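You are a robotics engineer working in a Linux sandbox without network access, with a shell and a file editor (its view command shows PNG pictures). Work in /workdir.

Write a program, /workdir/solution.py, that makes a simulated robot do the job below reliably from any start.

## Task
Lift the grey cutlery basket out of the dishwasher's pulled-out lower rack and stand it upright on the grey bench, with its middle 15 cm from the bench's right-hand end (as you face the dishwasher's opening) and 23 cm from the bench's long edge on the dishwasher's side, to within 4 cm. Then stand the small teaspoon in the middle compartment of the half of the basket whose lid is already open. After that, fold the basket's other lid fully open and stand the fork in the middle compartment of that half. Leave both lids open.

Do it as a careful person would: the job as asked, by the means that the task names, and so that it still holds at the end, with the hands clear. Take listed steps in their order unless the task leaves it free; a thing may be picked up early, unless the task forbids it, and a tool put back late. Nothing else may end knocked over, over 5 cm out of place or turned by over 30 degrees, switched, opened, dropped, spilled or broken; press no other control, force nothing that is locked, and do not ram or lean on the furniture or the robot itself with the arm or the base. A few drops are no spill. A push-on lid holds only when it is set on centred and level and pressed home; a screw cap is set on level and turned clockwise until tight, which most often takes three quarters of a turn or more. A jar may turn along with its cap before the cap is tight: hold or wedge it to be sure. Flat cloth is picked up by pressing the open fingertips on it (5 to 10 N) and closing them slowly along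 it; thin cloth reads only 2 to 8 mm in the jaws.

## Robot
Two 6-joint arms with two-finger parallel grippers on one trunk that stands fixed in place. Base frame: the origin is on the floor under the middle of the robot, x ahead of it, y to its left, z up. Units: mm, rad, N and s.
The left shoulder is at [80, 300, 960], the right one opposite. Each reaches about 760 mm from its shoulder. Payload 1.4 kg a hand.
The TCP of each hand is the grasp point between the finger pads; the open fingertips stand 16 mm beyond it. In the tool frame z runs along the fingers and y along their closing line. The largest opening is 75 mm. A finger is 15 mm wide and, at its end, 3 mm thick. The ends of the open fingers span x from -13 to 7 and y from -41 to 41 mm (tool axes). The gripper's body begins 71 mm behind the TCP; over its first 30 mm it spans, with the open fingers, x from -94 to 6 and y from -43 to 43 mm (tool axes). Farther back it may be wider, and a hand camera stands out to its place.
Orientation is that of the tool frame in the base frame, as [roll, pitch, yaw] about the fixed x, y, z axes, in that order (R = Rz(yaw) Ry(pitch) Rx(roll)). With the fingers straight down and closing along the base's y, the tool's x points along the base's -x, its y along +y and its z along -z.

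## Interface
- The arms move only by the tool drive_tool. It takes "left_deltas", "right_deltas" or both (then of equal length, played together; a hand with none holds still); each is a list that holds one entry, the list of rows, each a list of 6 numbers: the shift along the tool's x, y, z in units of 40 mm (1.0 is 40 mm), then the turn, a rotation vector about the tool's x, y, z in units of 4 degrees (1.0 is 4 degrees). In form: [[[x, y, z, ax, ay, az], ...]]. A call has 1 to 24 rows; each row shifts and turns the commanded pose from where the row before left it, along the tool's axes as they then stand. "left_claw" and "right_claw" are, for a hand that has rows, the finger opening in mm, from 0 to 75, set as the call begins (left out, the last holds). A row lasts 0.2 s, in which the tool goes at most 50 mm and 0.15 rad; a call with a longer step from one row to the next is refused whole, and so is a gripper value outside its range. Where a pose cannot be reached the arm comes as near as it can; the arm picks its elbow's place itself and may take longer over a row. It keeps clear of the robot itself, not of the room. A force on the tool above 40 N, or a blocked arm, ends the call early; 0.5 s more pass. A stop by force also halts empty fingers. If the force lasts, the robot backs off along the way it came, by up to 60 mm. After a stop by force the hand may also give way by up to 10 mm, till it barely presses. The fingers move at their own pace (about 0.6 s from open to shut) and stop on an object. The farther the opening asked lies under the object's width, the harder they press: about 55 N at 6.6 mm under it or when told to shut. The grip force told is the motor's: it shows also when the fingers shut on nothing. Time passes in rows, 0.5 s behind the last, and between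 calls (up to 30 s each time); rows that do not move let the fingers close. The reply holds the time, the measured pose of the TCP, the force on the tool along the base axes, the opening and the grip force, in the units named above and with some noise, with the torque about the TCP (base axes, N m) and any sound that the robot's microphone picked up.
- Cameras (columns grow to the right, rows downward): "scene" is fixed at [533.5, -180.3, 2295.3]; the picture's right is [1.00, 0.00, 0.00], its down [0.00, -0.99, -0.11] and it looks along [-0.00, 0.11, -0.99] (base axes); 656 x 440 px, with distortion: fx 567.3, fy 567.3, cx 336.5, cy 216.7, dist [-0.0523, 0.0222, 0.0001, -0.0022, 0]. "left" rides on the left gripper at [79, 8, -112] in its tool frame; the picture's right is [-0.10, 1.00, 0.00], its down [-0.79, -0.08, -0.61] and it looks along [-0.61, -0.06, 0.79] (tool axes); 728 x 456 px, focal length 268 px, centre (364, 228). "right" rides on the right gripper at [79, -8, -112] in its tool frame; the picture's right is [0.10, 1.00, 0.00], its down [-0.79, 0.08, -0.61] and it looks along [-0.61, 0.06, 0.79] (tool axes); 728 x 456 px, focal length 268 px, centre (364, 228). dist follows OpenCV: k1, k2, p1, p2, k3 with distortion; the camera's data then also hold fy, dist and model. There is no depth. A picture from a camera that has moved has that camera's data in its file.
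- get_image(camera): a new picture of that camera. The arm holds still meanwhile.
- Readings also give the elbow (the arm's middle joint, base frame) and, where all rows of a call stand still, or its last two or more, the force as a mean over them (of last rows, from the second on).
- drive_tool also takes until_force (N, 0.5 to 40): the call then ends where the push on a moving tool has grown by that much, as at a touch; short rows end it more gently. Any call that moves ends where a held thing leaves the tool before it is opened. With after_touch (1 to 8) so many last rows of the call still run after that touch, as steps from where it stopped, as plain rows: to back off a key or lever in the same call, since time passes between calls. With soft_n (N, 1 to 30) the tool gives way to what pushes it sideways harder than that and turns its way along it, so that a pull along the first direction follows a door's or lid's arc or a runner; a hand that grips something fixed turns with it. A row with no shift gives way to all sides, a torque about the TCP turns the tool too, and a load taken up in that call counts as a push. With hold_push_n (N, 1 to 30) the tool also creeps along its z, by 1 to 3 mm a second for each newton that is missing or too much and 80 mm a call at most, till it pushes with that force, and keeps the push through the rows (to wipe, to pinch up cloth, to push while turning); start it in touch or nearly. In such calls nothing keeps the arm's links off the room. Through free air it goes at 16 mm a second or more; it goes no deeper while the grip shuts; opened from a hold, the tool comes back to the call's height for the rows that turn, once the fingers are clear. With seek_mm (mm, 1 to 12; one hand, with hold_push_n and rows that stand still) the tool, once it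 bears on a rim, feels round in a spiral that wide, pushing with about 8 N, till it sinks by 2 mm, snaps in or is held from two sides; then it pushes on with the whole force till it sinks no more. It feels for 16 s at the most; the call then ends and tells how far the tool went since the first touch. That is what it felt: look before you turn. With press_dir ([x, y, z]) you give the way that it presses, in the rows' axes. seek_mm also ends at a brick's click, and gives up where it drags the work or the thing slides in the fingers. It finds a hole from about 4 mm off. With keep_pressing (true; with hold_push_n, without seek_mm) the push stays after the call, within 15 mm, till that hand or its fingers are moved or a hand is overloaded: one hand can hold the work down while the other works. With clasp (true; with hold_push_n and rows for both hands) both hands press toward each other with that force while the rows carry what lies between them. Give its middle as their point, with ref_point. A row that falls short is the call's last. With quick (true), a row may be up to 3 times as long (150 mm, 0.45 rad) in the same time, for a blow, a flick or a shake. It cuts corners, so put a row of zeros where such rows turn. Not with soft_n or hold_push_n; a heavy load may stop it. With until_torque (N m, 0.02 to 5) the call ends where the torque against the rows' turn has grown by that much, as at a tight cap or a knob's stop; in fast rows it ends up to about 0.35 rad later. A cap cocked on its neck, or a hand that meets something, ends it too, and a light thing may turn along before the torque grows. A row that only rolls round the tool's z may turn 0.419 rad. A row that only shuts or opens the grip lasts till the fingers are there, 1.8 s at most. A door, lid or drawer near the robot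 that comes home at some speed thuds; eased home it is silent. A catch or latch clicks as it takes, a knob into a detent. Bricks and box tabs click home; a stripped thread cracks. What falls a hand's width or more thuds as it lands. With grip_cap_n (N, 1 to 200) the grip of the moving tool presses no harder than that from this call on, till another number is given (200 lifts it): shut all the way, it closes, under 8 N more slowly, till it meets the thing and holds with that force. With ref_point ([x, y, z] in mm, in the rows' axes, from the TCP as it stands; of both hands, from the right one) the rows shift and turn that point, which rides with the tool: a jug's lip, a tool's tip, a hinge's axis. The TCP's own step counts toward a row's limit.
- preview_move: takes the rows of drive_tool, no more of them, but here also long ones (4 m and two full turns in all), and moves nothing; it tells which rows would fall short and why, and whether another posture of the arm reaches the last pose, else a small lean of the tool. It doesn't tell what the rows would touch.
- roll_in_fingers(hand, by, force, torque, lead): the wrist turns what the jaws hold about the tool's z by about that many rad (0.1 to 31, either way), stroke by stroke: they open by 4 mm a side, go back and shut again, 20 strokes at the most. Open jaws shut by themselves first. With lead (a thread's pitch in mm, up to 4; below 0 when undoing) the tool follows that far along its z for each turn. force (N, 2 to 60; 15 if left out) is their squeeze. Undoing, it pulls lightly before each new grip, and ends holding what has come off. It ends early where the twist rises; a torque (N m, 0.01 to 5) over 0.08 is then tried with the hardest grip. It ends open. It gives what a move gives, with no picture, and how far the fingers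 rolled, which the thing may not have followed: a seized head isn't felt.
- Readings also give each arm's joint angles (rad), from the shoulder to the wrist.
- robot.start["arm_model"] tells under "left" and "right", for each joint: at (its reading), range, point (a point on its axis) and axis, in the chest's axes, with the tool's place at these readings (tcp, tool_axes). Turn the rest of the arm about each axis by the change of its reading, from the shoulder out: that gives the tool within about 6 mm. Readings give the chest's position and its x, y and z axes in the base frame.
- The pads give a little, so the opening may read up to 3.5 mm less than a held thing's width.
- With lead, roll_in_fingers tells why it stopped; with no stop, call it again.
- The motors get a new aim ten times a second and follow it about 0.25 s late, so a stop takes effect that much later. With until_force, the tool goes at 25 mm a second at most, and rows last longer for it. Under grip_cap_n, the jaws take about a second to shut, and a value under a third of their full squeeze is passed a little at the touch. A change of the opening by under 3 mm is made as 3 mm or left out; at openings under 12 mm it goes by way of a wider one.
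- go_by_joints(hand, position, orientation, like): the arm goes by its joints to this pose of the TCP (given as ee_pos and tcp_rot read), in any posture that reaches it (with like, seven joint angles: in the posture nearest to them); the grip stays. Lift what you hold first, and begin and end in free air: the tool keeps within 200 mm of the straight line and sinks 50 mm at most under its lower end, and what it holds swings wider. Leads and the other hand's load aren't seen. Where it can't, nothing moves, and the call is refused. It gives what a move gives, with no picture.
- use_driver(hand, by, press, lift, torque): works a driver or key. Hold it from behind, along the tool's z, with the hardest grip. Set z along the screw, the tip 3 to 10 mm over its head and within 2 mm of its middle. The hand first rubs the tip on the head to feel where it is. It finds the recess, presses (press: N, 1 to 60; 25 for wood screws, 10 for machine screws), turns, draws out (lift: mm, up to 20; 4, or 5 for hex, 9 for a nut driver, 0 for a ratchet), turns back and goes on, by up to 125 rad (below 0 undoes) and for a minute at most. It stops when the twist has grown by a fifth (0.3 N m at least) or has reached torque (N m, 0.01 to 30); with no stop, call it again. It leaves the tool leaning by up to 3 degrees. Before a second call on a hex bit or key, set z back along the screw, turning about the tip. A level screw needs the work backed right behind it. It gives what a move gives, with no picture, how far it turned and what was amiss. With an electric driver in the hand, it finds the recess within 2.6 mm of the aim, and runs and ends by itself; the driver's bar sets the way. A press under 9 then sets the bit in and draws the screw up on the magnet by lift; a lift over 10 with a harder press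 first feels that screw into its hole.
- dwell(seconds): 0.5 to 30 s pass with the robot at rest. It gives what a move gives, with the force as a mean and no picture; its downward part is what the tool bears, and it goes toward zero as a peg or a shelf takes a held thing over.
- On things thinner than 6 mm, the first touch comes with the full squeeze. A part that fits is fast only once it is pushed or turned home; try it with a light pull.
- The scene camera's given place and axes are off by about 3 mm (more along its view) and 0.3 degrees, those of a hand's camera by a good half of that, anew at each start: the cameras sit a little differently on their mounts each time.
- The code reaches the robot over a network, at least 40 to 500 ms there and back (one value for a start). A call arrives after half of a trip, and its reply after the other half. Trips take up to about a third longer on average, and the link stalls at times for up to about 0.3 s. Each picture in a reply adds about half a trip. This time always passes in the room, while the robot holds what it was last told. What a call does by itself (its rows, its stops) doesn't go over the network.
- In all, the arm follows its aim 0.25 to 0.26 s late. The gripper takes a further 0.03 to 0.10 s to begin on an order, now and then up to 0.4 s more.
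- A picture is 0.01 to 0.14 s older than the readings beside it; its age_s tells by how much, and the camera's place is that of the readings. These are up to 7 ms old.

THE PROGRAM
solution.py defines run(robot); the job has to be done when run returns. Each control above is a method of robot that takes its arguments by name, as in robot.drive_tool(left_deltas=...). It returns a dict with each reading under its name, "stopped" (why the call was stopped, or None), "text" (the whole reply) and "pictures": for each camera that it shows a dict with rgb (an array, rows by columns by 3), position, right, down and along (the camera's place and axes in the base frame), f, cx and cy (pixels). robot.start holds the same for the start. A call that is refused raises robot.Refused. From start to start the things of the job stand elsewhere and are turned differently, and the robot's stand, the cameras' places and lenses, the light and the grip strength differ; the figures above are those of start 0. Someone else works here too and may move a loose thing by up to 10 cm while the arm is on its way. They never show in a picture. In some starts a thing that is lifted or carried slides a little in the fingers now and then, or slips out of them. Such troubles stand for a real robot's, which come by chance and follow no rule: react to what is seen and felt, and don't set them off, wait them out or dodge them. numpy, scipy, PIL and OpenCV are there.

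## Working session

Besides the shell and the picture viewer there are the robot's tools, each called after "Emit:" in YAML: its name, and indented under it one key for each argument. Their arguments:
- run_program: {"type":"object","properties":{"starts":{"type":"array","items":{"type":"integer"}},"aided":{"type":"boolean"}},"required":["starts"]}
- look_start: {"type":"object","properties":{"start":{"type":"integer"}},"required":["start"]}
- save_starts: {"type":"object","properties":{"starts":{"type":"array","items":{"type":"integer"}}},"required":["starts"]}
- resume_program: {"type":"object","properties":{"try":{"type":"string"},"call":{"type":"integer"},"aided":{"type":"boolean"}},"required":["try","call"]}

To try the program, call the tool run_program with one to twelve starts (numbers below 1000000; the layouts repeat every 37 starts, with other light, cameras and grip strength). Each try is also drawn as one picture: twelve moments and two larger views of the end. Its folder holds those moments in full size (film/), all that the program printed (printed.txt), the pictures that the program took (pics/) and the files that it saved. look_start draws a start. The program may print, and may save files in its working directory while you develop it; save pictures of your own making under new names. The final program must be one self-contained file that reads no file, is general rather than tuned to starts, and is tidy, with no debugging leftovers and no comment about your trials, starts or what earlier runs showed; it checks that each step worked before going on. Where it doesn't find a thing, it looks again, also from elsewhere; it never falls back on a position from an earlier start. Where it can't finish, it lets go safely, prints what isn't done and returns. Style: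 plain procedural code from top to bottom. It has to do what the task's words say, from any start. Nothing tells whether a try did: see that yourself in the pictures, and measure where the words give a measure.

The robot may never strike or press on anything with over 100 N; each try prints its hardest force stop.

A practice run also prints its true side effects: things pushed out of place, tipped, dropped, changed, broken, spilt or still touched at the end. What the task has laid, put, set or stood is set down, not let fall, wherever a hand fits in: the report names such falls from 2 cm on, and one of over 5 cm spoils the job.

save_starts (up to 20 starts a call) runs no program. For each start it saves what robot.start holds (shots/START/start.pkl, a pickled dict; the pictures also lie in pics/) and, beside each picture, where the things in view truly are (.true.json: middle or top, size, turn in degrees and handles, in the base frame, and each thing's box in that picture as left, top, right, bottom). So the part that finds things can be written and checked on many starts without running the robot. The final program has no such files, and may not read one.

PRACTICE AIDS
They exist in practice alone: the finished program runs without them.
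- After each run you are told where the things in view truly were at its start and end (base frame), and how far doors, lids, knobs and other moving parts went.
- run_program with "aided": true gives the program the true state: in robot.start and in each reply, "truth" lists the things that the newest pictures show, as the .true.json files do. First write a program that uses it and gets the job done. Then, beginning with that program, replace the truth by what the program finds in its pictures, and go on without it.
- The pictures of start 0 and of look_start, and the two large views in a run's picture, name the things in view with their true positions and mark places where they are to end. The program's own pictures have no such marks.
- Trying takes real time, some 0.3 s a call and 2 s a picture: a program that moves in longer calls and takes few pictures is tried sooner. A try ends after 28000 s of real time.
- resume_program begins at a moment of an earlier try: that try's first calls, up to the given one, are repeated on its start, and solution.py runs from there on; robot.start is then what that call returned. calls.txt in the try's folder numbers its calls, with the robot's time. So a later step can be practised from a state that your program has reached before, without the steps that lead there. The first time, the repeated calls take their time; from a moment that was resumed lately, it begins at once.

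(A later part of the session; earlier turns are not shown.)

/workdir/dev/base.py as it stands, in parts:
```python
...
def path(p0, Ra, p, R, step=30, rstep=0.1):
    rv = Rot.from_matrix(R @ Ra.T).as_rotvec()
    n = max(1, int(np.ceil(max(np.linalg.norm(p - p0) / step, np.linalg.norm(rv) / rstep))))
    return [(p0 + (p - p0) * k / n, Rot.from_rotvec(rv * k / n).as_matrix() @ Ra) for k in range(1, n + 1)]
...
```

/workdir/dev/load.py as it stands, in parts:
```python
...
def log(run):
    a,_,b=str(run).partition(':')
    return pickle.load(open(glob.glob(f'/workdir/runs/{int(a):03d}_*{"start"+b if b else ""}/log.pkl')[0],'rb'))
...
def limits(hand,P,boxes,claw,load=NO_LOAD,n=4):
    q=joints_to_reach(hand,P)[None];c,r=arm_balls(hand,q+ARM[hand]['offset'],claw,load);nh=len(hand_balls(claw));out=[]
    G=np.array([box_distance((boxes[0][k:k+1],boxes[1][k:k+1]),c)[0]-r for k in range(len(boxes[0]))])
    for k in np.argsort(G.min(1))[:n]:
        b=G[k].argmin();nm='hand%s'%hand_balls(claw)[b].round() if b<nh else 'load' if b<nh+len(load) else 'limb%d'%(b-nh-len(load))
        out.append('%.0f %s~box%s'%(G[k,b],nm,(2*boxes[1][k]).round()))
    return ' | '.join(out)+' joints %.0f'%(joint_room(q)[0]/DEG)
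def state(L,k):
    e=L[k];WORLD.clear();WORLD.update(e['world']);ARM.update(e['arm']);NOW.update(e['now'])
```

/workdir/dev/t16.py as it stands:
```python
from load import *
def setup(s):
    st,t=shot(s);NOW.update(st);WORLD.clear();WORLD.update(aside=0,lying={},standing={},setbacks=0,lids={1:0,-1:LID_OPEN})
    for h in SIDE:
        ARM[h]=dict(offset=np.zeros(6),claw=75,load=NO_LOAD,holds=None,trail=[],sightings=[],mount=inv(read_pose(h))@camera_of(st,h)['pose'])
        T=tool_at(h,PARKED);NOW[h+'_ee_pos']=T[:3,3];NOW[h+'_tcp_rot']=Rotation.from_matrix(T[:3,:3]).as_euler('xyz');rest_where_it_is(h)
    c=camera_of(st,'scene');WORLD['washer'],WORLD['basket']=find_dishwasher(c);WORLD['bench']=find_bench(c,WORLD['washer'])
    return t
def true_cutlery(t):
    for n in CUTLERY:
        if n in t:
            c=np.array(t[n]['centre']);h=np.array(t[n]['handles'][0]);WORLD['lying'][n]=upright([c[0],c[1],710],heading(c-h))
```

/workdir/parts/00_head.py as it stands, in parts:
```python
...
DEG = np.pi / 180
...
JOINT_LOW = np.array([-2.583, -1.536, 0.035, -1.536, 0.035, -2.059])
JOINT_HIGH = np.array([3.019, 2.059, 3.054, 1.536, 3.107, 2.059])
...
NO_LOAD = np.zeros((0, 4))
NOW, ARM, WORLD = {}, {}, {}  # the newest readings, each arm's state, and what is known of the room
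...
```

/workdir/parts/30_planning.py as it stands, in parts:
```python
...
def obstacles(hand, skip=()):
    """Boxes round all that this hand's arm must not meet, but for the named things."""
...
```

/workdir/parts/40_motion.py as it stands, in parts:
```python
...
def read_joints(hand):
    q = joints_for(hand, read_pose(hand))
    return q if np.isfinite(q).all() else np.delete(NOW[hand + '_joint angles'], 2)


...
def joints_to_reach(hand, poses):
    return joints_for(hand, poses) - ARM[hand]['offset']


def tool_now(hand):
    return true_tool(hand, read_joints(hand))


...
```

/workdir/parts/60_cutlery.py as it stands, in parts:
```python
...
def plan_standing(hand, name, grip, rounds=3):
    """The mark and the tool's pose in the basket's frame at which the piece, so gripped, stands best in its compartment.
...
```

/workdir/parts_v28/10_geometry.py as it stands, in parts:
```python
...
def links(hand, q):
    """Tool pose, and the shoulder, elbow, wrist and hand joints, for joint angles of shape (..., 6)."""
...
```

```bash
cd /workdir && grep -v '^find' runs/029_start97/printed.txt | cut -c1-200 | head -120 | tail -75
```

```text
teaspoon seen [ 551.3 -264.4  712.9] -68.4218005273192
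teaspoon tracked [ 548.1 -265.1  714.8] -69.31825834783712 0.4173340423098138
156 touch r t 311.5 p [ 528.2 -213.4  724.7] err [-0.7  0.8  5.1] [-0.4  0.  -0.5] F [-10.2, -5.1, 6.5] open 49.9
sits [-55.1   0.8  10.1] [-54.5   0.   18.9] 7.9
in hand 0.51 [ 4.4 -0.7 -0. ] [-0.1  0.1 -0.2]
basket seen [-7.4  0.7  2.6] [ 64.4 -92.   23. ]
in hand 0.23 [ 0.3  0.7 -0.3] [-0.   0.   0.2]
basket seen [10.8  1.8 -6.4] [94.9 -8.1 19. ]
standing 4.67490816116333 [-53.8  30.6 141.1]
basket seen [-4.6 -0.8  5. ] [ 74.8 -27.1  18. ]
173 foot [-58.9  -5.3 141. ] r t 341.4 p [ 203.3 -269.7  976.6] err [-0.1 -0.7 -0.8] [0.2 0.6 0.1] F [0.8, 1.8, 2.4] open 7.9
175 foot [-56.8  -5.4 106.6] r t 343.9 p [ 203.9 -268.9  942. ] err [ 0.5  0.1 -0.4] [ 0.1 -0.1  0.1] F [1.4, 0.5, 2.2] open 7.9
176 foot [-57.2  -7.2  66.1] r t 345.6 p [ 203.6 -270.   901.4] err [ 0.2 -1.1 -1. ] [-0.2 -0.2  0. ] F [0.9, -1.6, 1.3] open 7.9
177 foot [-59.7  -6.1  30.2] r t 347.1 p [ 202.  -269.7  865.6] err [-1.4 -0.8 -1.8] [-0.   0.3 -0.1] F [-1.5, 0.4, 2.6] open 7.9
Setback: the right arm was stopped: out of reach
   at call 183 t 352.7 ['stand_piece', 'put_in_basket', 'lower_piece', 'sink_to_touch', 'glide', 'drive']
basket off by [25.8 19.5  0.2]
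teaspoon options 2r56/-48 [30.]
teaspoon seen [ 549.1 -257.4  710.1] -67.97444705672919
teaspoon tracked [ 546.  -257.4  712.2] -68.805860527632 0.3656574025852033
228 touch r t 445.9 p [ 526.  -205.9  725.1] err [-0.3  0.8  8. ] [-0.2 -0.   0. ] F [-5.4, -2.3, 4.7] open 50.0
sits [-54.9   1.2  12.8] [-54.5   0.   18.9] 7.9
in hand 0.56 [ 2.6 -0.4  0.1] [ 0.2 -0.   0.3]
basket seen [-5.3  2.3  5.3] [ 83.5 -91.3  24. ]
in hand 0.26 [-1.1  0.8  0.2] [ 0.   0.2 -0.6]
basket seen [ 4.7  3.3 -6.9] [ 91.1 -28.9  18. ]
standing 5.5404052734375 [-54.5 -25.  138. ]
basket seen [  5.7 -14.7  -3. ] [ 54.1 -85.1  17. ]
244 foot [-57.    9.2 141. ] r t 476.3 p [ 215.1 -328.3  969.3] err [-0.8 -0.3  0.7] [-0.2 -0.3  0.1] F [0.7, -3.4, -4.8] open 7.9
246 foot [-57.1  11.2 105. ] r t 478.8 p [ 216.  -327.7  932.8] err [ 0.1  0.4 -0.8] [0.4 0.4 0.1] F [-1.5, 0.9, 1.5] open 7.9
247 foot [-56.4  11.6  67.2] r t 480.5 p [ 215.7 -327.2  895.1] err [-0.2  0.9  1.5] [ 0.4 -0.1  0.1] F [0.4, 1.5, 1.3] open 7.9
248 foot [-55.3  14.4  33.4] r t 482.0 p [ 216.6 -325.1  861. ] err [0.7 2.9 2.4] [0.8 0.1 0.2] F [-0.4, -0.8, 2.5] open 7.9
Setback: the right arm was stopped: out of reach
   at call 249 t 482.9 ['stand_piece', 'put_in_basket', 'lower_piece', 'sink_to_touch', 'glide', 'drive']
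While coming free: the right arm was stopped: out of reach
While coming free: the right arm was stopped: out of reach
While coming free: the right arm was stopped: out of reach
basket off by [27.  14.2  0.1]
teaspoon options 5r56/-48 [22.3]
Setback: the teaspoon is not where it was
   at call 274 t 559.3 ['stand_piece', 'pick_up']
Setback: the teaspoon is not to be seen on the bench
   at call 319 t 721.7 ['stand_piece']
basket off by [27.3 14.2  0.1]
teaspoon options 5r56/-48 [-57.4]
relay teaspoon 36.0 right [518.4 -86.9 710. ] -40.19999999999999 [ 0.1  0.  -1. ] 0.0
Setback: the teaspoon is not where it was
   at call 330 t 760.3 ['stand_piece', 'pick_up']
Setback: the teaspoon is not to be seen on the bench
   at call 369 t 895.6 ['stand_piece']
Setback: the teaspoon is not to be seen on the bench
   at call 410 t 1045.9 ['stand_piece']
Setback: the teaspoon is not to be seen on the bench
   at call 451 t 1185.3 ['stand_piece']
Setback: the teaspoon is not to be seen on the bench
   at call 494 t 1332.5 ['stand_piece']
Traceback (most recent call last):
  File "solution.py", line 1750, in run
    try: _run(_Spy(robot))
         ~~~~^^^^^^^^^^^^^
  File "solution.py", line 1718, in run
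    while steps and attempt(*steps[0][1:]):
                    ~~~~~~~^^^^^^^^^^^^^^^
  File "solution.py", line 1699, in attempt
    _note(trouble)  #D
    ~~~~~^^^^^^^^^
  File "solution.py", line 1747, in _note
    if not isinstance(trouble, (Setback, WORLD['robot'].Refused)) or _SEEN.count(_SEEN[-1]) >= 5: raise trouble
                                                                                                  ^^^^^^^^^^^^^
  File "solution.py", line 1695, in attempt
    step(*args)
    ~~~~^^^^^^^
  File "solution.py", line 1639, in stand_piece
    raise Setback('the %s is not to be seen on the bench' % name)
<run_path>.Setback: the teaspoon is not to be seen on the bench
```

View /workdir/runs/029_start97/film.png

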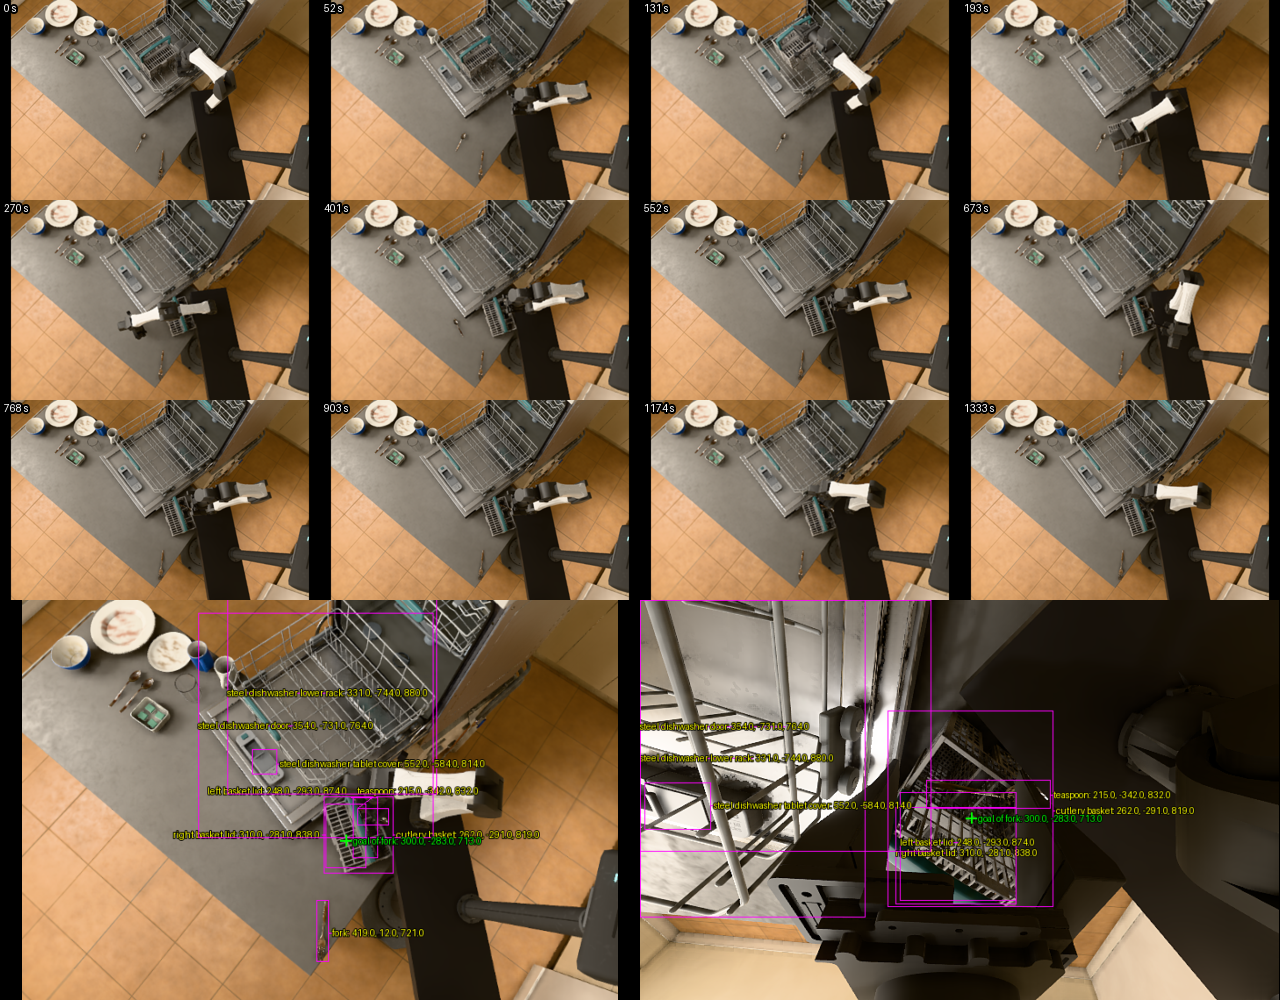

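```bash
cd /workdir && export OMP_NUM_THREADS=1 OPENBLAS_NUM_THREADS=1 && cat > /tmp/x.py <<'E'
import sys;sys.path.insert(0,'/workdir/dev')
from load import *
st,L=log('29:97')
for k in list(range(175,188))+list(range(246,256)):
    e=L[k];r=e['reply']
    if e['call']!='drive_tool': print(k+1,e['call']);continue
    print(k+1,e['where'][-4:],len(e['args'].get('right_deltas',[[]])[0]),r['right_ee_pos'],np.round(np.array(r['right_joint angles'])/DEG),r['right_force'],r['right_opening'],r['stopped'])
    if 'out of reach' in r['text']: print('    ',[l for l in r['text'].split('\n') if 'reach' in l])
print(JOINT_LOW/DEG,JOINT_HIGH/DEG)
E
python3 /tmp/x.py; cat dev/t91.py
```

```text
176 ['put_in_basket', 'lower_piece', 'glide', 'drive'] 5 [205.5, -276.5, 896.0] [ -9. -53.   0. 156.  54.  60. -69.] [0.9, -1.6, 1.3] 7.9 None
177 ['put_in_basket', 'lower_piece', 'glide', 'drive'] 4 [203.7, -276.2, 860.2] [ -9. -52.   0. 164.  46.  60. -69.] [-1.5, 0.4, 2.6] 7.9 None
178 ['lower_piece', 'sink_to_touch', 'glide', 'drive'] 1 [203.6, -276.0, 855.7] [ -9. -52.   0. 165.  45.  60. -69.] [-0.8, 0.5, 1.5] 7.9 None
179 ['lower_piece', 'sink_to_touch', 'glide', 'drive'] 1 [203.6, -276.0, 852.6] [ -9. -52.   0. 166.  44.  60. -69.] [-1.1, -0.6, 1.2] 7.9 None
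180 ['lower_piece', 'sink_to_touch', 'glide', 'drive'] 1 [205.6, -276.6, 849.5] [ -9. -52.   0. 167.  42.  60. -69.] [0.5, 1.1, 2.2] 7.9 None
181 ['lower_piece', 'sink_to_touch', 'glide', 'drive'] 1 [207.6, -277.6, 845.2] [ -9. -51.   0. 167.  40.  61. -69.] [-1.7, -2.6, 1.2] 7.9 None
182 ['lower_piece', 'sink_to_touch', 'glide', 'drive'] 1 [207.4, -278.1, 843.1] [ -9. -50.   0. 168.  39.  61. -69.] [-0.7, 0.5, 3.0] 7.9 None
183 ['lower_piece', 'sink_to_touch', 'glide', 'drive'] 1 [207.8, -277.8, 841.8] [ -9. -50.   0. 168.  39.  61. -69.] [-0.8, -2.0, 2.0] 7.9 None
     ["right hand out of reach, approached as far as the arm can: row 1 (row 1: the arm would meet the robot's body; short by 3.0 mm and 0.0 rad)"]
184 ['recover', 'come_free', 'set_claw', 'drive'] 3 [207.8, -277.8, 841.7] [ -9. -50.   0. 168.  39.  61. -69.] [-0.8, -1.8, 2.5] 7.9 None
185 ['recover', 'come_free', 'retrace', 'drive'] 24 [202.6, -274.8, 966.0] [-10. -49.   0. 139.  69.  60. -69.] [-0.1, 1.0, -2.6] 7.9 None
186 ['recover', 'come_free', 'retrace', 'drive'] 24 [202.1, -304.1, 1045.3] [ -3. -49.   0. 121.  77.  76. -56.] [-0.5, 0.9, -5.5] 7.9 None
187 ['recover', 'come_free', 'retrace', 'drive'] 24 [350.5, -327.9, 1177.2] [  7. -21.   0.  90.  62. 102. -44.] [-1.8, -1.6, -5.9] 7.0 None
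188 ['recover', 'come_free', 'retrace', 'drive'] 24 [557.3, -200.7, 926.8] [ 26.  44.   0.  69.  53. 124. -79.] [-4.4, -2.4, 0.1] 7.0 None
247 ['put_in_basket', 'lower_piece', 'glide', 'drive'] 5 [219.8, -332.1, 895.0] [  5. -56.   0. 159.  44. 117.  48.] [0.4, 1.5, 1.3] 7.9 None
248 ['put_in_basket', 'lower_piece', 'glide', 'drive'] 4 [220.6, -330.0, 861.0] [  6. -54.   0. 167.  36. 117.  49.] [-0.4, -0.8, 2.5] 7.9 None
249 ['lower_piece', 'sink_to_touch', 'glide', 'drive'] 1 [220.5, -330.0, 861.0] [  6. -54.   0. 167.  36. 117.  49.] [-0.3, -0.9, 2.8] 7.9 None
     ["right hand out of reach, approached as far as the arm can: row 1 (row 1: the arm would meet the robot's body; short by 4.0 mm and 0.0 rad)"]
250 ['recover', 'come_free', 'set_claw', 'drive'] 3 [220.5, -330.0, 860.9] [  6. -54.   0. 167.  36. 117.  49.] [-1.0, -1.7, 2.2] 7.9 None
251 ['recover', 'come_free', 'retrace', 'drive'] 24 [220.4, -330.0, 860.8] [  6. -54.   0. 167.  36. 117.  49.] [-0.4, -0.9, 2.7] 7.9 None
     ["right hand out of reach, approached as far as the arm can: row 4 (row 4: the arm would meet the robot's body; short by 5.0 mm and 0.017 rad)"]
252 ['recover', 'come_free', 'set_claw', 'drive'] 3 [220.4, -330.0, 860.7] [  6. -54.   0. 167.  36. 117.  49.] [-0.8, -0.9, 1.6] 7.9 None
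253 ['recover', 'come_free', 'retrace', 'drive'] 24 [220.3, -330.0, 860.6] [  6. -54.   0. 167.  36. 117.  49.] [-1.1, -0.3, 2.4] 7.9 None
     ["right hand out of reach, approached as far as the arm can: row 7 (row 7: the arm would meet the robot's body; short by 5.0 mm and 0.017 rad)"]
254 ['recover', 'come_free', 'set_claw', 'drive'] 3 [220.3, -330.0, 860.6] [  6. -54.   0. 167.  36. 117.  49.] [-0.2, -1.3, 2.5] 7.9 None
255 ['recover', 'come_free', 'retrace', 'drive'] 24 [220.1, -330.5, 860.5] [  6. -54.   0. 167.  36. 117.  49.] [-0.4, 0.7, 2.1] 7.9 None
     ["right hand out of reach, approached as far as the arm can: row 10 (row 10: the arm would meet the robot's body; short by 5.0 mm and 0.017 rad)"]
256 ['look_from_above', 'park', 'travel', 'drive'] 17 [197.0, -298.5, 1072.6] [  2. -45.   0. 112.  78.  92.   1.] [-1.6, -0.5, -4.3] 7.9 None
[-148.  -88.    2.  -88.    2. -118.] [173. 118. 175.  88. 178. 118.]
from t16 import *
for s in map(int,sys.argv[1:]):
    t=setup(s);true_cutlery(t);t0=time.time();print('== start',s,basket_goal(),{n:p[:2,3] for n,p in WORLD['lying'].items()})
    stands,room=supposing({'lying':{}},stands_at_goal)
    for S,r in zip(stands,room):
        if r>-2:
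            sh={'basket':S,'lying':{}};op={'basket':S,'lids':BOTH_OPEN,'lying':{}}
            print(round(heading(S[:,0])/DEG),(S[:3,3]-basket_goal())[:2],'room %.1f'%r,'lid %.1f %s'%supposing(sh,plan_lid,1)[:2],[[round(supposing(op, plan_standing, hand, name, end_grips(name)[0])[0],1) for hand in SIDE] for name in CUTLERY])
    WORLD['stand']=supposing({'lying':{}},plan_stand)
    hand,grip,stand=plan_carry();print(time.time()-t0)
    WORLD['basket']=upright(stand[:3,3],heading(stand[:,0]));plan_shift();print(time.time()-t0)
```

```bash
cd /workdir && export OMP_NUM_THREADS=1 OPENBLAS_NUM_THREADS=1 && cat dev/t16.py | head -40; (python3 dev/t91.py 22 > /tmp/a.txt & python3 dev/t91.py 23 > /tmp/b.txt; wait); sed 's/np.float64//g' /tmp/a.txt /tmp/b.txt
```

```text
from load import *
def setup(s):
    st,t=shot(s);NOW.update(st);WORLD.clear();WORLD.update(aside=0,lying={},standing={},setbacks=0,lids={1:0,-1:LID_OPEN})
    for h in SIDE:
        ARM[h]=dict(offset=np.zeros(6),claw=75,load=NO_LOAD,holds=None,trail=[],sightings=[],mount=inv(read_pose(h))@camera_of(st,h)['pose'])
        T=tool_at(h,PARKED);NOW[h+'_ee_pos']=T[:3,3];NOW[h+'_tcp_rot']=Rotation.from_matrix(T[:3,:3]).as_euler('xyz');rest_where_it_is(h)
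    c=camera_of(st,'scene');WORLD['washer'],WORLD['basket']=find_dishwasher(c);WORLD['bench']=find_bench(c,WORLD['washer'])
    return t
def true_cutlery(t):
    for n in CUTLERY:
        if n in t:
            c=np.array(t[n]['centre']);h=np.array(t[n]['handles'][0]);WORLD['lying'][n]=upright([c[0],c[1],710],heading(c-h))
== start 22 [ 242.6 -304.6  710. ] {'teaspoon': array([562., -62.]), 'fork': array([373., -83.])}
-10 [22. 22.] room 4.3 lid -111.3 left [[(-1.7), (1.2)], [(6.9), (1.1)]]
0 [10. 22.] room 9.2 lid -0.7 left [[(-6.5), (4.3)], [(8.6), (-0.9)]]
10 [22. 18.] room 3.7 lid 11.3 left [[(-9.9), (3.8)], [(11.5), (-0.9)]]
170 [22. 22.] room 4.3 lid -106.5 right [[(-4.6), (-1.9)], [(2.6), (2.2)]]
-180 [10. 22.] room 9.2 lid -106.8 right [[(4.2), (-3.8)], [(-5.1), (-4.0)]]
-170 [22. 18.] room 3.7 lid -108.2 right [[(3.3), (-6.5)], [(-7.2), (0.2)]]
stand [ 264.6 -286.6  710. ] 10.199999999999989 worth 3.668487548828125 3.668487548828125 5
carry right [-32.7 -46.7   0. ] -1.0 6.0 [ 447.3 -197.8  710. ] 95.19999999999999 18.3143968162973
10.182016611099243
shift 19 19 27.39527733499605 right [  0. -35. 203.] [-0.  -0.2 -1. ] room 3.668487548828125
10.461312294006348
== start 23 [ 228.8 -305.5  710. ] {'teaspoon': array([ 547., -156.]), 'fork': array([419.,  12.])}
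0 [18. 26.] room 3.6 lid 2.9 left [[(-8.6), (2.8)], [(9.4), (-0.9)]]
10 [30. 22.] room -1.9 lid 11.1 left [[(-13.2), (3.4)], [(10.6), (-0.9)]]
-180 [18. 26.] room 3.6 lid -106.7 right [[(4.8), (-1.3)], [(-3.5), (-4.3)]]
-170 [30. 22.] room -1.9 lid -106.9 right [[(5.2), (-5.7)], [(-6.7), (-3.8)]]
stand [ 246.8 -279.5  710. ] 0.09999999999999377 worth 2.8720214315722314 3.637298583984375 2
carry right [-57.   0.   0.] 1.0 8.0 [ 349.3 -171.4  710. ] -125.10000000000002 21.62241959042722
7.355158090591431
shift 28 28 28.843069575199223 right [  0. -35. 203.] [ 0.  0. -1.] room 3.637298583984375
7.750165700912476
```

```bash
cd /workdir && ls runs/029_start97/film; python3 - <<'E'
import cv2,glob
f=sorted(glob.glob('/workdir/runs/029_start97/film/*'))
print([(x.split('/')[-1],cv2.imread(x).shape) for x in f if x.endswith(('png','jpg'))])
E
```

```text
00_0s.png
01_52s.png
02_131s.png
03_193s.png
04_270s.png
05_401s.png
06_552s.png
07_673s.png
08_768s.png
09_903s.png
10_1174s.png
11_1333s.png
[('00_0s.png', (400, 640, 3)), ('01_52s.png', (400, 640, 3)), ('02_131s.png', (400, 640, 3)), ('03_193s.png', (400, 640, 3)), ('04_270s.png', (400, 640, 3)), ('05_401s.png', (400, 640, 3)), ('06_552s.png', (400, 640, 3)), ('07_673s.png', (400, 640, 3)), ('08_768s.png', (400, 640, 3)), ('09_903s.png', (400, 640, 3)), ('10_1174s.png', (400, 640, 3)), ('11_1333s.png', (400, 640, 3))]
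```

```bash
cd /workdir && export OMP_NUM_THREADS=1 OPENBLAS_NUM_THREADS=1 && cat > /tmp/x.py <<'E'
import sys;sys.path.insert(0,'/workdir/dev')
from load import *
st,L=log('29:97')
for k in (183,249):
    state(L,k);h='right';q=read_joints(h);T,sh,el,wr,kn,mo=links(h,q)
    print(q/DEG,'off',ARM[h]['offset']/DEG,'\ntcp',T[:3,3],'z',T[:3,2]*100,'x',T[:3,0]*100,'elbow',el,'wrist',wr,'knuckle',kn,'motor',kn+70*mo)
    print('true',limits(h,tool_now(h),obstacles(h,skip=('bench',)),8,ARM[h]['load'],6))
    o=ARM[h]['offset'];ARM[h]['offset']=o*0
    print('read',limits(h,tool_now(h),obstacles(h,skip=('bench','basket','bar','washer','rack')),8,NO_LOAD,4))
st,L=log('29:59')
for k,e in enumerate(L):
    if e['where'][-1:]==['drive'] and 'recover' in e['where'] and 'recover' not in L[k-1]['where']:
        state(L,k);h='right'
        if ARM[h]['holds']:
            m,P=plan_standing(h,'teaspoon',ARM[h]['grip'],6);print(k,m,WORLD['basket'][:3,3],ARM[h]['offset']/DEG,joints_to_reach(h,WORLD['basket']@P)/DEG,limits(h,WORLD['basket']@P,obstacles(h,skip=('bench',)),24,ARM[h]['load'],4))
E
python3 /tmp/x.py; grep -l "robot's body" runs/*/calls.txt 2>/dev/null | head; grep -c . runs/029_start97/calls.txt
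```

```text
[ -8.8 -50.4 168.1  38.7  61.  -68.9] off [-1.3  1.2 -1.3  1.8 -3.3 -0.5] 
tcp [ 207.8 -277.8  841.8] z [ 42.   42.5 -80.2] x [-27.3 -78.4 -55.8] elbow [-121.1 -271.9 1128.4] wrist [ 120.8 -309.4 1067.6] knuckle [ 150.  -314.   999.7] motor [ 213.4 -323.8 1027.7]
true 5 load~box[162.  85.  90.] | 7 hand[  87.    0. -114.   22.]~box[242. 864.  63.] | 8 hand[-57. -21. -35.   2.]~box[ 70. 198.   6.] | 10 load~box[  5. 226. 128.] | 12 load~box[162.  85.  90.] | 13 hand[-72. -24. -45.   2.]~box[20. 90. 14.] joints 7
read 7 hand[  87.    0. -114.   22.]~box[242. 864.  63.] | 29 hand[ -6.  34. -73.  12.]~box[96. 96. 69.] | 191 limb3~box[  80.   80. 1144.] | 271 hand[-8. -6. 14.  2.]~box[195.  28.  21.] joints 7
[  5.6 -54.4 166.5  35.8 116.8  48.6] off [-1.4  1.2 -1.4  1.9 -3.2 -0.5] 
tcp [ 220.5 -330.   861. ] z [ 51.8 -40.2 -75.5] x [-44.2  63.  -63.9] elbow [-133.8 -319.1 1113.5] wrist [ 114.6 -294.6 1077.3] knuckle [ 153.9 -290.8 1014.7] motor [ 212.8 -285.  1052. ]
true 5 hand[  87.    0. -114.   22.]~box[96. 96. 69.] | 9 load~box[  5. 226. 128.] | 9 load~box[162.  85.  90.] | 13 hand[-46.  18. -25.   2.]~box[ 70. 198.   6.] | 17 hand[-46.  18. -25.   2.]~box[ 9. 40.  6.] | 19 hand[-57.  21. -35.   2.]~box[20. 90. 14.] joints 9
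read 5 hand[  87.    0. -114.   22.]~box[96. 96. 69.] | 13 hand[  87.    0. -114.   22.]~box[242. 864.  63.] | 185 hand[  87.    0. -114.   22.]~box[  80.   80. 1144.] | 315 hand[5. 9. 5. 2.]~box[195.  28.  21.] joints 9
231 -5.120578340986596 [ 272.8 -291.8  690.6] [ 0.2 -2.6  3.2 -4.5  0.4 -0.6] [-33.2 -48.5 174.9  30.8  45.  -56.1] -52 hand[  87.    0. -114.   22.]~box[242. 864.  63.] | -0 hand[  40.    0. -112.   12.]~box[96. 96. 69.] | 0 hand[ 5. 20. -5.  2.]~box[  5. 226. 128.] | 6 load~box[162.  85.  90.] joints 0
279 -5.051608539557299 [ 274.9 -293.7  690.6] [ 0.2 -2.6  3.2 -4.5  0.5 -0.5] [ 28.5 -40.4 174.9  12.9 121.   24. ] -45 hand[  87.    0. -114.   22.]~box[242. 864.  63.] | -6 hand[  60.    0. -112.   12.]~box[96. 96. 69.] | -4 hand[-57.  29. -35.   2.]~box[ 70. 198.   6.] | -2 hand[-72.  32. -45.   2.]~box[20. 55. 20.] joints 0
368 -5.072967542022215 [ 275.4 -284.   691. ] [ 0.  -2.6  3.1 -4.4  0.6 -0.7] [-44.4 -22.7 166.8  27.5  37.8 -68.8] -52 hand[  87.    0. -114.   22.]~box[242. 864.  63.] | 3 load~box[162.  85.  90.] | 8 hand[ 5. 20. -5.  2.]~box[  5. 226. 128.] | 14 hand[-57. -29. -35.   2.]~box[ 70. 198.   6.] joints 8
490 -5.057531259368779 [ 274.8 -293.   689.5] [-0.  -2.5  3.  -4.3  0.7 -0.7] [ 21.2 -43.5 174.9  14.  113.8  21.1] -40 hand[  87.    0. -114.   22.]~box[242. 864.  63.] | -6 hand[  60.    0. -112.   12.]~box[96. 96. 69.] | -4 hand[-46.  26. -25.   2.]~box[ 70. 198.   6.] | -3 hand[-72.  32. -45.   2.]~box[20. 90. 14.] joints 0
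494
```

```bash
cd /workdir && grep -B8 -A6 'Setback' runs/029_start43/printed.txt | cut -c1-200; grep -h Setback runs/029_start{38,39,40,41,44,47,48,50}/printed.txt | cut -c1-150 | sort | uniq -c; cat dev/v2.py
```

```text
lid -1 91.0 0.7764728
basket off by [-4.3  5.  -0. ]
teaspoon options 12l64/-48 12l56/-48 10l74/-48 [-7.5 -8.9  4.1]
relay teaspoon 35.28741455078125 left [412.3 204.5 710. ] -85.30000000000003 [ 0.  0. -1.] 0.0
teaspoon seen [407.9 203.8 707.4] 100.8853796116504
teaspoon tracked [408.3 200.8 707.1] 102.42463644812509 0.346687591830918
67 touch l t 143.7 p [417.6 157.8 728.9] err [-0.4  1.   7.7] [0.2 0.3 0.2] F [-2.2, 0.0, 5.6] open 49.8
sits [-45.7  -2.9  21. ] [-45.   0.  16.] 7.8
Setback: the left arm was stopped: stopped in row 7 (left hand): the held thing left the tool; the commanded pose is now the measured one
   at call 69 t 147.6 ['stand_piece', 'pick_up', 'glide', 'drive']
find teaspoon [406.5 191.4 710. ] [('teaspoon', np.float64(0.49), array([405., 190.])), ('fork', np.float64(0.13), array([376., 284.])), ('fork', np.float64(0.09), array([223., 279.]))]
basket off by [-4.4  4.9 -0. ]
teaspoon options 12l64/-48 12l56/-48 10l74/-48 [ -7.4 -20.    4.3]
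relay teaspoon 35.303466796875 left [397.2 189.5 710. ] -95.30000000000001 [ 0.  0. -1.] 0.0
teaspoon seen [403.3 188.5 709.5] 102.08271770993956
--
basket seen [ 0.3  5.  -0.3] [ 66.  -60.4  24. ]
lid 1 83.5 0.4832792
basket off by [-1.4 13.1 -0.1]
fork options 14r64/-56 13r64/-72 13r56/-72 12r56/-56 10r56/-72u 10r48/-72u 10r64/-72u 10r64/-56u 10r56/-56u 10r48/-56u [-115.  -109.8 -110.4 -115.9  -39.9  -41.5  -37.5  -33.4  -35.8  -37.5]
relay fork 30.394088745117188 left [292.4 220.1 710. ] 124.7 [-0.6  0.  -0.8] 0.0
fork seen [241.7 152.7 706.8] 90.39042505192464
fork tracked [242.3 155.7 708.2] 90.14231930205845 0.4181543103738253
203 touch l t 373.7 p [241.  112.  728.3] err [-1.4  0.9  6.5] [-0.1  0.4  0.3] F [-4.1, 4.1, 18.8] open 49.8
Setback: the left arm was stopped: stopped in row 1 (left hand): the force on the tool passed its limit at 40 N (the readings are from after the stop); the commanded pose is now the measured one
   at call 204 t 374.9 ['stand_piece', 'pick_up', 'take_hold', 'set_claw', 'drive']
find fork [248.2 153.3 710. ] [('fork', np.float64(0.58), array([241., 156.])), ('fork', np.float64(0.2), array([252.,  36.])), ('fork', np.float64(0.15), array([227.,  40.])), ('teaspoon', np.float64
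basket off by [-1.6 13.1 -0.1]
fork options 14r64/-56 13r64/-72 13r56/-72 12r56/-56 10r56/-72u 10r48/-72u 10r64/-72u 10r64/-56u 10r56/-56u 10r48/-56u [-118.3 -113.2 -113.8 -119.2  -37.1  -38.7  -34.9  -31.   -33.3  -34.9]
relay fork 29.155868530273438 left [292.4 220.1 710. ] 124.7 [-0.6  0.  -0.8] 0.0
fork seen [239.6 153.  708.2] 89.8127840838555
--
sits [-48.3  -2.2  20. ] [-44.6   0.   15.5] 9.0
in hand 0.54 [ 5.7 -0.1 -1.4] [-0.8  0.3 -0.6]
basket off by [-1.5 13.1 -0.1]
fork options 14r64/-56 13r64/-72 13r56/-56 13r56/-72 10r56/-72u 10r48/-72u 10r64/-72u 10r64/-56u 10r56/-56u 10r48/-56u [30.  23.9 25.7 15.2 16.3 12.  17.9 12.3 26.8 22.5]
fork seen [307.2 212.6 723.7] 124.84735669369981
fork tracked [307.8 218.2 723.7] 124.03677362250642 0.306277697576842
269 touch r t 487.2 p [342.3 169.5 739.4] err [ 0.8  1.3 18.9] [0.9 0.7 0.2] F [-6.0, -6.9, 7.8] open 49.3
sits [-58.2  -7.6  15.7] [-60.3   0.   18.8] 9.5
Setback: the right arm was stopped: stopped in row 1 (right hand): the held thing left the tool; the commanded pose is now the measured one
   at call 272 t 492.3 ['stand_piece', 'pick_up', 'glide', 'settle', 'drive']
find fork [315.7 200.2 710. ] [('fork', np.float64(0.31), array([309., 199.]))]
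basket off by [-1.3 13.  -0.1]
fork options 14r64/-56 13r64/-72 13r56/-72 12r56/-56 10r56/-72u 10r48/-72u 10r64/-72u 10r64/-56u 10r56/-56u 10r48/-56u [14.9  4.1 -5.7  5.1 -4.1 -5.8  1.5 12.3  5.9  1.5]
fork seen [320.  199.6 720. ] 122.47747307297989
fork tracked [321.  201.3 720.6] 121.96702286741494 0.2769487058999376
305 touch r t 554.5 p [354.8 154.7 738. ] err [ 1.8  4.6 20.7] [ 0.7  0.8 -0.4] F [-6.3, -8.7, 7.4] open 50.1
sits [-54.3 -12.1  17.2] [-60.3   0.   18.8] 9.2
Setback: the right arm was stopped: stopped in row 7 (right hand): the held thing left the tool; the commanded pose is now the measured one
   at call 307 t 558.6 ['stand_piece', 'pick_up', 'glide', 'drive']
find fork [313.2 194.8 710. ] [('teaspoon', np.float64(0.32), array([308., 195.])), ('fork', np.float64(0.08), array([360., 114.]))]
find fork [276.8 115.2 710. ] [('fork', np.float64(0.21), array([309., 194.]))]
find fork [506.8 114.  710. ] [('fork', np.float64(0.56), array([313., 197.])), ('fork', np.float64(0.08), array([366., 116.])), ('fork', np.float64(0.08), array([352.,  82.]))]
basket off by [-1.2 13.1 -0.1]
fork options 14r64/-56 13r64/-72 13r56/-72 12r56/-56 10r56/-72u 10r48/-72u 10r64/-72u 10r64/-56u 10r56/-56u 10r48/-56u [  9.7  -1.6 -13.   -1.8 -12.2 -13.1  -5.9   5.4  -1.3  -5.9]
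      1 Setback: the fork cannot be taken that way
      2 Setback: the fork is not where it was
      1 Setback: the left arm was stopped: stopped in row 1 (left hand): the held thing left the tool; the commanded pose is now the measured one
      1 Setback: the left arm was stopped: stopped in row 9 (left hand): the held thing left the tool; the commanded pose is now the measured one
      1 Setback: the left hand does not hold the teaspoon: it is 0.7 mm open
      1 Setback: the left hand does not hold the teaspoon: it is 1.0 mm open
      1 Setback: the right hand does not see the basket where it was
      1 Setback: the teaspoon is not where it was
from load import *
st,L=log(sys.argv[1]);a=int(sys.argv[2]);b=int(sys.argv[3]) if len(sys.argv)>3 else None
for e in L[a:b]:
    r=e['reply']
    if e['call']=='drive_tool':
        h='left' if 'left_deltas' in e['args'] else 'right'
        NOW.update(r);ARM.update(e['arm']);T,A=tool_now(h),tool_aimed(h)
        print(e['n'],h[0],'/'.join(e['where'][-4:-1]),len(e['args'][h+'_deltas'][0]),'t',r['t'],T[:3,3],'err',T[:3,3]-A[:3,3],spin_vector(T[:3,:3]@A[:3,:3].T)/DEG,'bias',ARM[h]['bias']/DEG,r[h+'_opening'],r[h+'_force'],r['stopped'] or '',r.get('sound',''))
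    else: print(e['n'],e['call'],e['args'])
```

```bash
cd /workdir && export OMP_NUM_THREADS=1 OPENBLAS_NUM_THREADS=1 && python3 dev/v2.py 29:43 193 206 | cut -c1-220; python3 dev/v2.py 29:43 252 273 | cut -c1-220; grep -A3 'fork tracked' runs/029_start{38,39,40,41,43,44,47,48,50}/printed.txt | grep -E 'touch r' | cut -c1-160
```

```text
194 l stand_piece/pick_up/glide 2 t 366.1 [242.2 107.3 748.5] err [ 0.2 -0.8  2.2] [-0.2 -0.3 -0.3] bias [-0.3 -1.1  0.2  0.7 -0.2 -0.6] 50.1 [-0.6, 0.1, 4.2]  
195 l pick_up/glide/settle 1 t 367.0 [242.6 110.1 745. ] err [ 0.7  2.  -1.3] [0.1 0.1 0.2] bias [-0.4 -0.5  0.1  0.5 -0.2 -0.4] 50.1 [-3.1, 0.9, 2.7]  
196 l pick_up/glide/settle 1 t 367.9 [242.7 107.5 746. ] err [ 0.7 -0.6 -0.3] [-0.1 -0.1  0.2] bias [-0.  -0.8  0.   0.6 -0.1 -0.2] 50.1 [1.0, -0.4, -2.3]  
197 get_image {'camera': 'left'}
198 l stand_piece/pick_up/glide 1 t 369.2 [243.3 111.  739. ] err [ 0.9 -0.1  1.3] [-0.1 -0.2 -0.3] bias [-0.  -0.8  0.   0.6 -0.1 -0.2] 50.1 [-0.5, -0.7, 3.3]  
199 l pick_up/glide/settle 1 t 370.1 [241.5 111.1 738. ] err [-0.9 -0.   0.2] [0.1 0.1 0.2] bias [ 0.1 -0.5  0.1  0.3  0.   0.2] 50.1 [0.1, 0.7, 2.2]  
200 l pick_up/sink_to_touch/glide 1 t 371.1 [241.4 111.5 734.2] err [-1.   0.4  0.4] [0.1 0.2 0.2] bias [ 0.1 -0.5  0.1  0.3  0.   0.2] 50.1 [-0.2, 0.0, 2.7]  
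201 l pick_up/sink_to_touch/glide 1 t 372.0 [241.2 112.1 730.7] err [-1.3  1.   0.9] [0.1 0.3 0.1] bias [ 0.1 -0.5  0.1  0.3  0.   0.2] 50.1 [0.6, 0.0, 2.1]  
202 l pick_up/sink_to_touch/glide 1 t 372.9 [241.1 112.2 728.5] err [-1.3  1.1  2.7] [0.1 0.3 0.2] bias [ 0.1 -0.5  0.1  0.3  0.   0.2] 49.8 [-2.4, 2.5, 9.2]  
203 l pick_up/sink_to_touch/glide 1 t 373.7 [241.  112.  728.3] err [-1.4  0.9  6.5] [-0.1  0.4  0.3] bias [ 0.1 -0.5  0.1  0.3  0.   0.2] 49.8 [-4.1, 4.1, 18.8]  
204 l pick_up/take_hold/set_claw 3 t 374.9 [243.1 110.2 728.5] err [ 0.6 -0.9  6.7] [-0.5 -0.   0.5] bias [ 0.1 -0.5  0.1  0.3  0.   0.2] 12.9 [0.3, 0.1, -0.2] stopped in row 1 (left hand): the force on the tool passed i
205 l recover/come_free/set_claw 3 t 376.3 [236.5 110.7 728.7] err [-6.6  0.5  0.2] [-0.3  1.6 -0.1] bias [0. 0. 0. 0. 0. 0.] 27.7 [-0.8, 2.0, 4.3]  
206 l recover/come_free/retrace 14 t 379.8 [241.7 109.5 767. ] err [-0.3  1.3 -0.2] [0.1 0.2 0.2] bias [0. 0. 0. 0. 0. 0.] 27.7 [-0.3, -1.6, -2.7]  
253 r pick_up/travel/settle 1 t 473.4 [340.6 161.2 787.2] err [-1.1 -1.9 -0.2] [-0.2  0.2  0.1] bias [ 0.2 -1.2  4.2 -1.7 -0.  -0.2] 49.6 [-1.3, -1.8, 0.7]  
254 r stand_piece/pick_up/glide 2 t 474.4 [341.3 162.5 768.5] err [-0.3 -0.5  2. ] [-0.1  0.1  0. ] bias [ 0.2 -1.2  4.2 -1.7 -0.  -0.2] 49.6 [1.5, 1.7, 1.2]  
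255 r pick_up/glide/settle 1 t 475.3 [340.6 161.8 765.5] err [-1.1 -1.3 -0.9] [-0.4  0.3  0. ] bias [ 0.2 -1.   4.2 -2.1 -0.  -0.2] 49.6 [-2.4, -2.3, 1.6]  
256 r pick_up/glide/settle 1 t 476.2 [342.1 163.7 765. ] err [ 0.4  0.6 -1.5] [ 0.2 -0.3  0. ] bias [ 0.2 -1.1  4.2 -2.4 -0.1 -0.2] 49.6 [-4.4, -4.7, 1.8]  
257 r pick_up/glide/settle 1 t 477.0 [341.6 163.  765.6] err [-0.1 -0.1 -0.9] [-0.1  0.1  0. ] bias [ 0.2 -1.1  4.  -1.9 -0.1 -0.1] 49.6 [-3.7, -4.5, -0.3]  
258 get_image {'camera': 'right'}
259 r stand_piece/pick_up/glide 1 t 478.3 [342.6 169.4 758.7] err [1.  1.2 2.2] [0.1 0.1 0. ] bias [ 0.2 -1.1  4.  -1.9 -0.1 -0.1] 49.6 [-4.3, -6.6, 2.2]  
260 r pick_up/glide/settle 1 t 479.2 [341.5 168.5 756. ] err [-0.   0.3 -0.5] [ 0.1 -0.1  0.1] bias [ 0.2 -1.3  4.7 -2.4  0.  -0.1] 49.6 [-3.2, -4.8, 1.7]  
261 r pick_up/sink_to_touch/glide 1 t 480.0 [340.8 167.7 753.3] err [-0.8 -0.6  0.8] [ 0.2 -0.2  0.1] bias [ 0.2 -1.3  4.7 -2.4  0.  -0.1] 49.6 [2.8, 2.1, 0.0]  
262 r pick_up/sink_to_touch/glide 1 t 480.9 [340.9 167.7 751.3] err [-0.7 -0.6  2.9] [ 0.2 -0.2 -0. ] bias [ 0.2 -1.3  4.7 -2.4  0.  -0.1] 49.6 [-5.1, -6.0, 2.4]  
263 r pick_up/sink_to_touch/glide 1 t 481.9 [341.1 166.4 746.6] err [-0.4 -1.9  2.1] [ 0.2 -0.2 -0.1] bias [ 0.2 -1.3  4.7 -2.4  0.  -0.1] 49.6 [-6.5, -7.6, 4.0]  
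264 r pick_up/sink_to_touch/glide 1 t 482.8 [343.5 168.5 742.8] err [1.9 0.3 2.3] [ 0.3 -0.4 -0. ] bias [ 0.2 -1.3  4.7 -2.4  0.  -0.1] 49.6 [-7.4, -6.9, 3.5]  
265 r pick_up/sink_to_touch/glide 1 t 483.7 [342.9 168.8 740.6] err [1.3 0.5 4.1] [ 0.3 -0.4 -0. ] bias [ 0.2 -1.3  4.7 -2.4  0.  -0.1] 49.6 [-7.3, -6.1, 3.0]  
266 r pick_up/sink_to_touch/glide 1 t 484.6 [342.6 169.3 739.7] err [1.  1.1 7.2] [ 0.2 -0.2  0.1] bias [ 0.2 -1.3  4.7 -2.4  0.  -0.1] 49.3 [-6.4, -6.0, 4.4]  
267 r pick_up/sink_to_touch/glide 1 t 485.4 [342.3 169.5 739.5] err [ 0.8  1.3 11. ] [ 0.4 -0.1 -0.1] bias [ 0.2 -1.3  4.7 -2.4  0.  -0.1] 49.3 [-5.0, -6.4, 5.1]  
268 r pick_up/sink_to_touch/glide 1 t 486.3 [342.4 169.7 739.5] err [ 0.8  1.5 15. ] [0.6 0.6 0.1] bias [ 0.2 -1.3  4.7 -2.4  0.  -0.1] 49.3 [-7.1, -7.8, 7.2]  
269 r pick_up/sink_to_touch/glide 1 t 487.2 [342.3 169.5 739.4] err [ 0.8  1.3 18.9] [0.9 0.7 0.2] bias [ 0.2 -1.3  4.7 -2.4  0.  -0.1] 49.3 [-6.0, -6.9, 7.8]  
270 r pick_up/take_hold/set_claw 3 t 488.9 [346.6 174.3 739.4] err [ 5.1  6.  18.9] [ 2.3 -0.4 -0.2] bias [ 0.2 -1.3  4.7 -2.4  0.  -0.1] 9.5 [0.9, 0.1, 5.3]  
271 r stand_piece/pick_up/glide 7 t 490.9 [338.5 162.6 786.8] err [ -3.1  -5.7 -13.7] [-1.1  1.  -0.3] bias [ 0.2 -1.3  4.7 -2.4  0.  -0.1] 9.5 [1.6, 1.4, -3.6]  
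272 r pick_up/glide/settle 1 t 492.3 [340.8 170.  802.1] err [-0.7  1.7  1.7] [ 0.3 -0.4  0.3] bias [ 0.3 -1.9  3.2 -1.6 -0.1 -0.3] 0.0 [4.6, 5.4, -1.9] stopped in row 1 (right hand): the held thing left the tool; the co
273 r recover/come_free/set_claw 3 t 493.6 [341.6 169.1 801.9] err [ 0.8 -0.8 -0.2] [-0.  -0.  -0.1] bias [0. 0. 0. 0. 0. 0.] 0.0 [0.6, 1.0, -0.4]  
runs/029_start38/printed.txt-267 touch r t 425.5 p [360.4 203.5 737.6] err [ 1.6  6.2 21.3] [ 0.9 -1.4 -0.2] F [-3.0, -8.9, 6.0] open 49.8
runs/029_start39/printed.txt-234 touch r t 425.9 p [366.2 209.3 743.2] err [ 1.5  3.5 19.7] [-0.  -2.  -0.7] F [-3.2, -7.9, 6.3] open 49.7
runs/029_start39/printed.txt-343 touch r t 646.0 p [373.5 191.8 742.5] err [ 1.2  0.1 18.5] [-0.6 -2.  -0. ] F [-4.3, -9.6, 7.4] open 49.7
runs/029_start40/printed.txt-202 touch r t 402.1 p [317.6 208.7 729.8] err [1.  2.  7.3] [ 0.3 -0.4 -0.1] F [-4.1, -5.6, 4.2] open 50.0
runs/029_start41/printed.txt-229 touch r t 377.1 p [353.  210.  733.5] err [ 1.8  2.1 12. ] [ 0.9 -0.4 -0.1] F [-4.1, -11.8, 4.7] open 50.5
runs/029_start43/printed.txt-269 touch r t 487.2 p [342.3 169.5 739.4] err [ 0.8  1.3 18.9] [0.9 0.7 0.2] F [-6.0, -6.9, 7.8] open 49.3
runs/029_start43/printed.txt-305 touch r t 554.5 p [354.8 154.7 738. ] err [ 1.8  4.6 20.7] [ 0.7  0.8 -0.4] F [-6.3, -8.7, 7.4] open 50.1
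runs/029_start43/printed.txt-374 touch r t 680.5 p [340.3 172.3 737.6] err [ 4.3  6.2 21. ] [ 1.2 -0.7 -0.2] F [-5.3, -6.4, 5.7] open 50.1
runs/029_start44/printed.txt-177 touch r t 328.3 p [355.4 186.1 735.7] err [1.1 0.3 8.4] [-0.2 -0.   0. ] F [-4.0, -9.3, 5.1] open 49.9
runs/029_start47/printed.txt-222 touch r t 416.9 p [338.  204.7 729. ] err [ 0.1  3.4 11.9] [ 0.7 -0.3 -0.4] F [-2.4, -8.7, 4.9] open 50.0
runs/029_start48/printed.txt-256 touch r t 476.0 p [362.3 170.6 734.2] err [ 2.1  4.4 16.2] [ 1.1 -0.7 -0. ] F [-2.7, -7.9, 3.7] open 50.0
runs/029_start50/printed.txt-262 touch r t 439.7 p [325.3 181.7 734.4] err [ 2.1  4.  12.8] [ 0.8 -0.4  0. ] F [-4.6, -6.0, 3.6] open 50.1
```

```bash
cd /workdir && grep -h '^standing' runs/02[6789]_*/printed.txt | awk '{print int($2+100)-100}' | sort -n | uniq -c | tr '\n' ';'; echo; diff <(sed -n '1,/^# ---- development/p' runs/028_start*37*/solution.py 2>/dev/null || true) /dev/null | head -0; ls -d runs/028*; head -12 dev/x_grip2.py; sed -n 12,60p dev/x_grip2.py
```

```text
      5 -6;      1 4;      1 5;      1 7;      2 11;      7 12;      8 13;
runs/028_start37
runs/028_start42
runs/028_start45
runs/028_start49
runs/028_start51
runs/028_start53
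runs/028_start64
runs/028_start91
def true_piece(r, name):
    t = {x['name']: x for x in r.get('truth', [])}.get(name)
    return None if t is None else (t['tilt'], t['foot_top_z'][1] - t['foot_top_z'][0])

def run(robot):
    NOW.update(robot.start)
    WORLD.update(robot=robot, aside=0, lying={}, standing={}, lids={1: 0, -1: LID_OPEN}, setbacks=0)
    for hand in SIDE:
        mount = inv(read_pose(hand)) @ camera_of(robot.start, hand)['pose']
        ARM[hand] = {'offset': np.zeros(6), 'sightings': [], 'mount': mount, 'claw': 75, 'holds': None, 'load': NO_LOAD, 'trail': []}
        rest_where_it_is(hand)
    get_bearings()
    get_bearings()
    name, hand = 'teaspoon', 'left'
    random = np.random.default_rng(int(abs(WORLD['basket'][0, 3]) * 1000))
    kinds = [(-48, 56), (-37, 56), (-28, 56), (-37, 66)]
    grips = np.array([piece_grips([p], [s])[0] for p, s in kinds])
    trials = [k for _ in range(3) for k in random.permutation(4)]
    places = free_places(name, 30, 15)
    marks = pick_marks(hand, name, places, grips).min(1)
    best = np.argsort(-marks)[:60]
    home = places[best[np.argmin([apart(p, WORLD['lying'][name], 100) - 3 * m for p, m in zip(places[best], np.minimum(marks[best], 50))])]]
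    for rounds in range(16):
        if not trials: break
        grip = grips[trials[0]]; record = []
        try:
            if name not in WORLD['lying'] and not find_piece(name): break
            if pick_marks(hand, name, WORLD['lying'][name][None], grip[None]).max() < 10:
                mark, h, g, skew, spot = plan_relay(name, home[None], np.array([40]))
                pick_up(h, name, g, skew); lay_down(h, spot); continue
            first = len(_LOG)
            try:
                pick_up(hand, name, grip); record.append(NOW[hand + '_opening'])
                record.append(true_piece(_LOG[-1]['reply'], name))
                up = tool_aimed(hand)
                for _ in range(2):
                    glide(hand, [shifted(up, [0, 0, -35]), up], step=40, within=None)
                NOW.update(robot.dwell(seconds=25)); record.append(NOW[hand + '_opening'])
                roll = random.choice([-14, 14]) * DEG
                pose = home @ pose_of([0, 0, 3], turn(0, roll)) @ ARM[hand]['grip']
                glide(hand, shifted(pose, [0, 0, 20]), step=15)
                sink_to_touch(hand, 60, pose[2, 3]); record.append(NOW[hand + '_opening'])
                let_go(hand, 40); WORLD['lying'][name] = home
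                glide(hand, shifted(tool_aimed(hand), [0, 0, 70]), step=15, within=None)
            except Setback as trouble:
                record.append(str(trouble)[:75] + ' ' + '/'.join(_LOG[-1]['where'][-5:-2])); recover(); WORLD['lying'].pop(name, None)
            shots = [e for e in _LOG[first:] if e['call'] == 'get_image']
            shut = [e['reply'][hand + '_opening'] for e in _LOG[first:] if 'take_hold' in e['where']]
            if shut: print('RESULT', *kinds[trials.pop(0)], 'rest', true_piece(shots[0]['reply'], name), shut, record)
        except Setback as trouble:
            print('trouble', str(trouble)[:75]); recover(); WORLD['lying'].pop(name, None)
```

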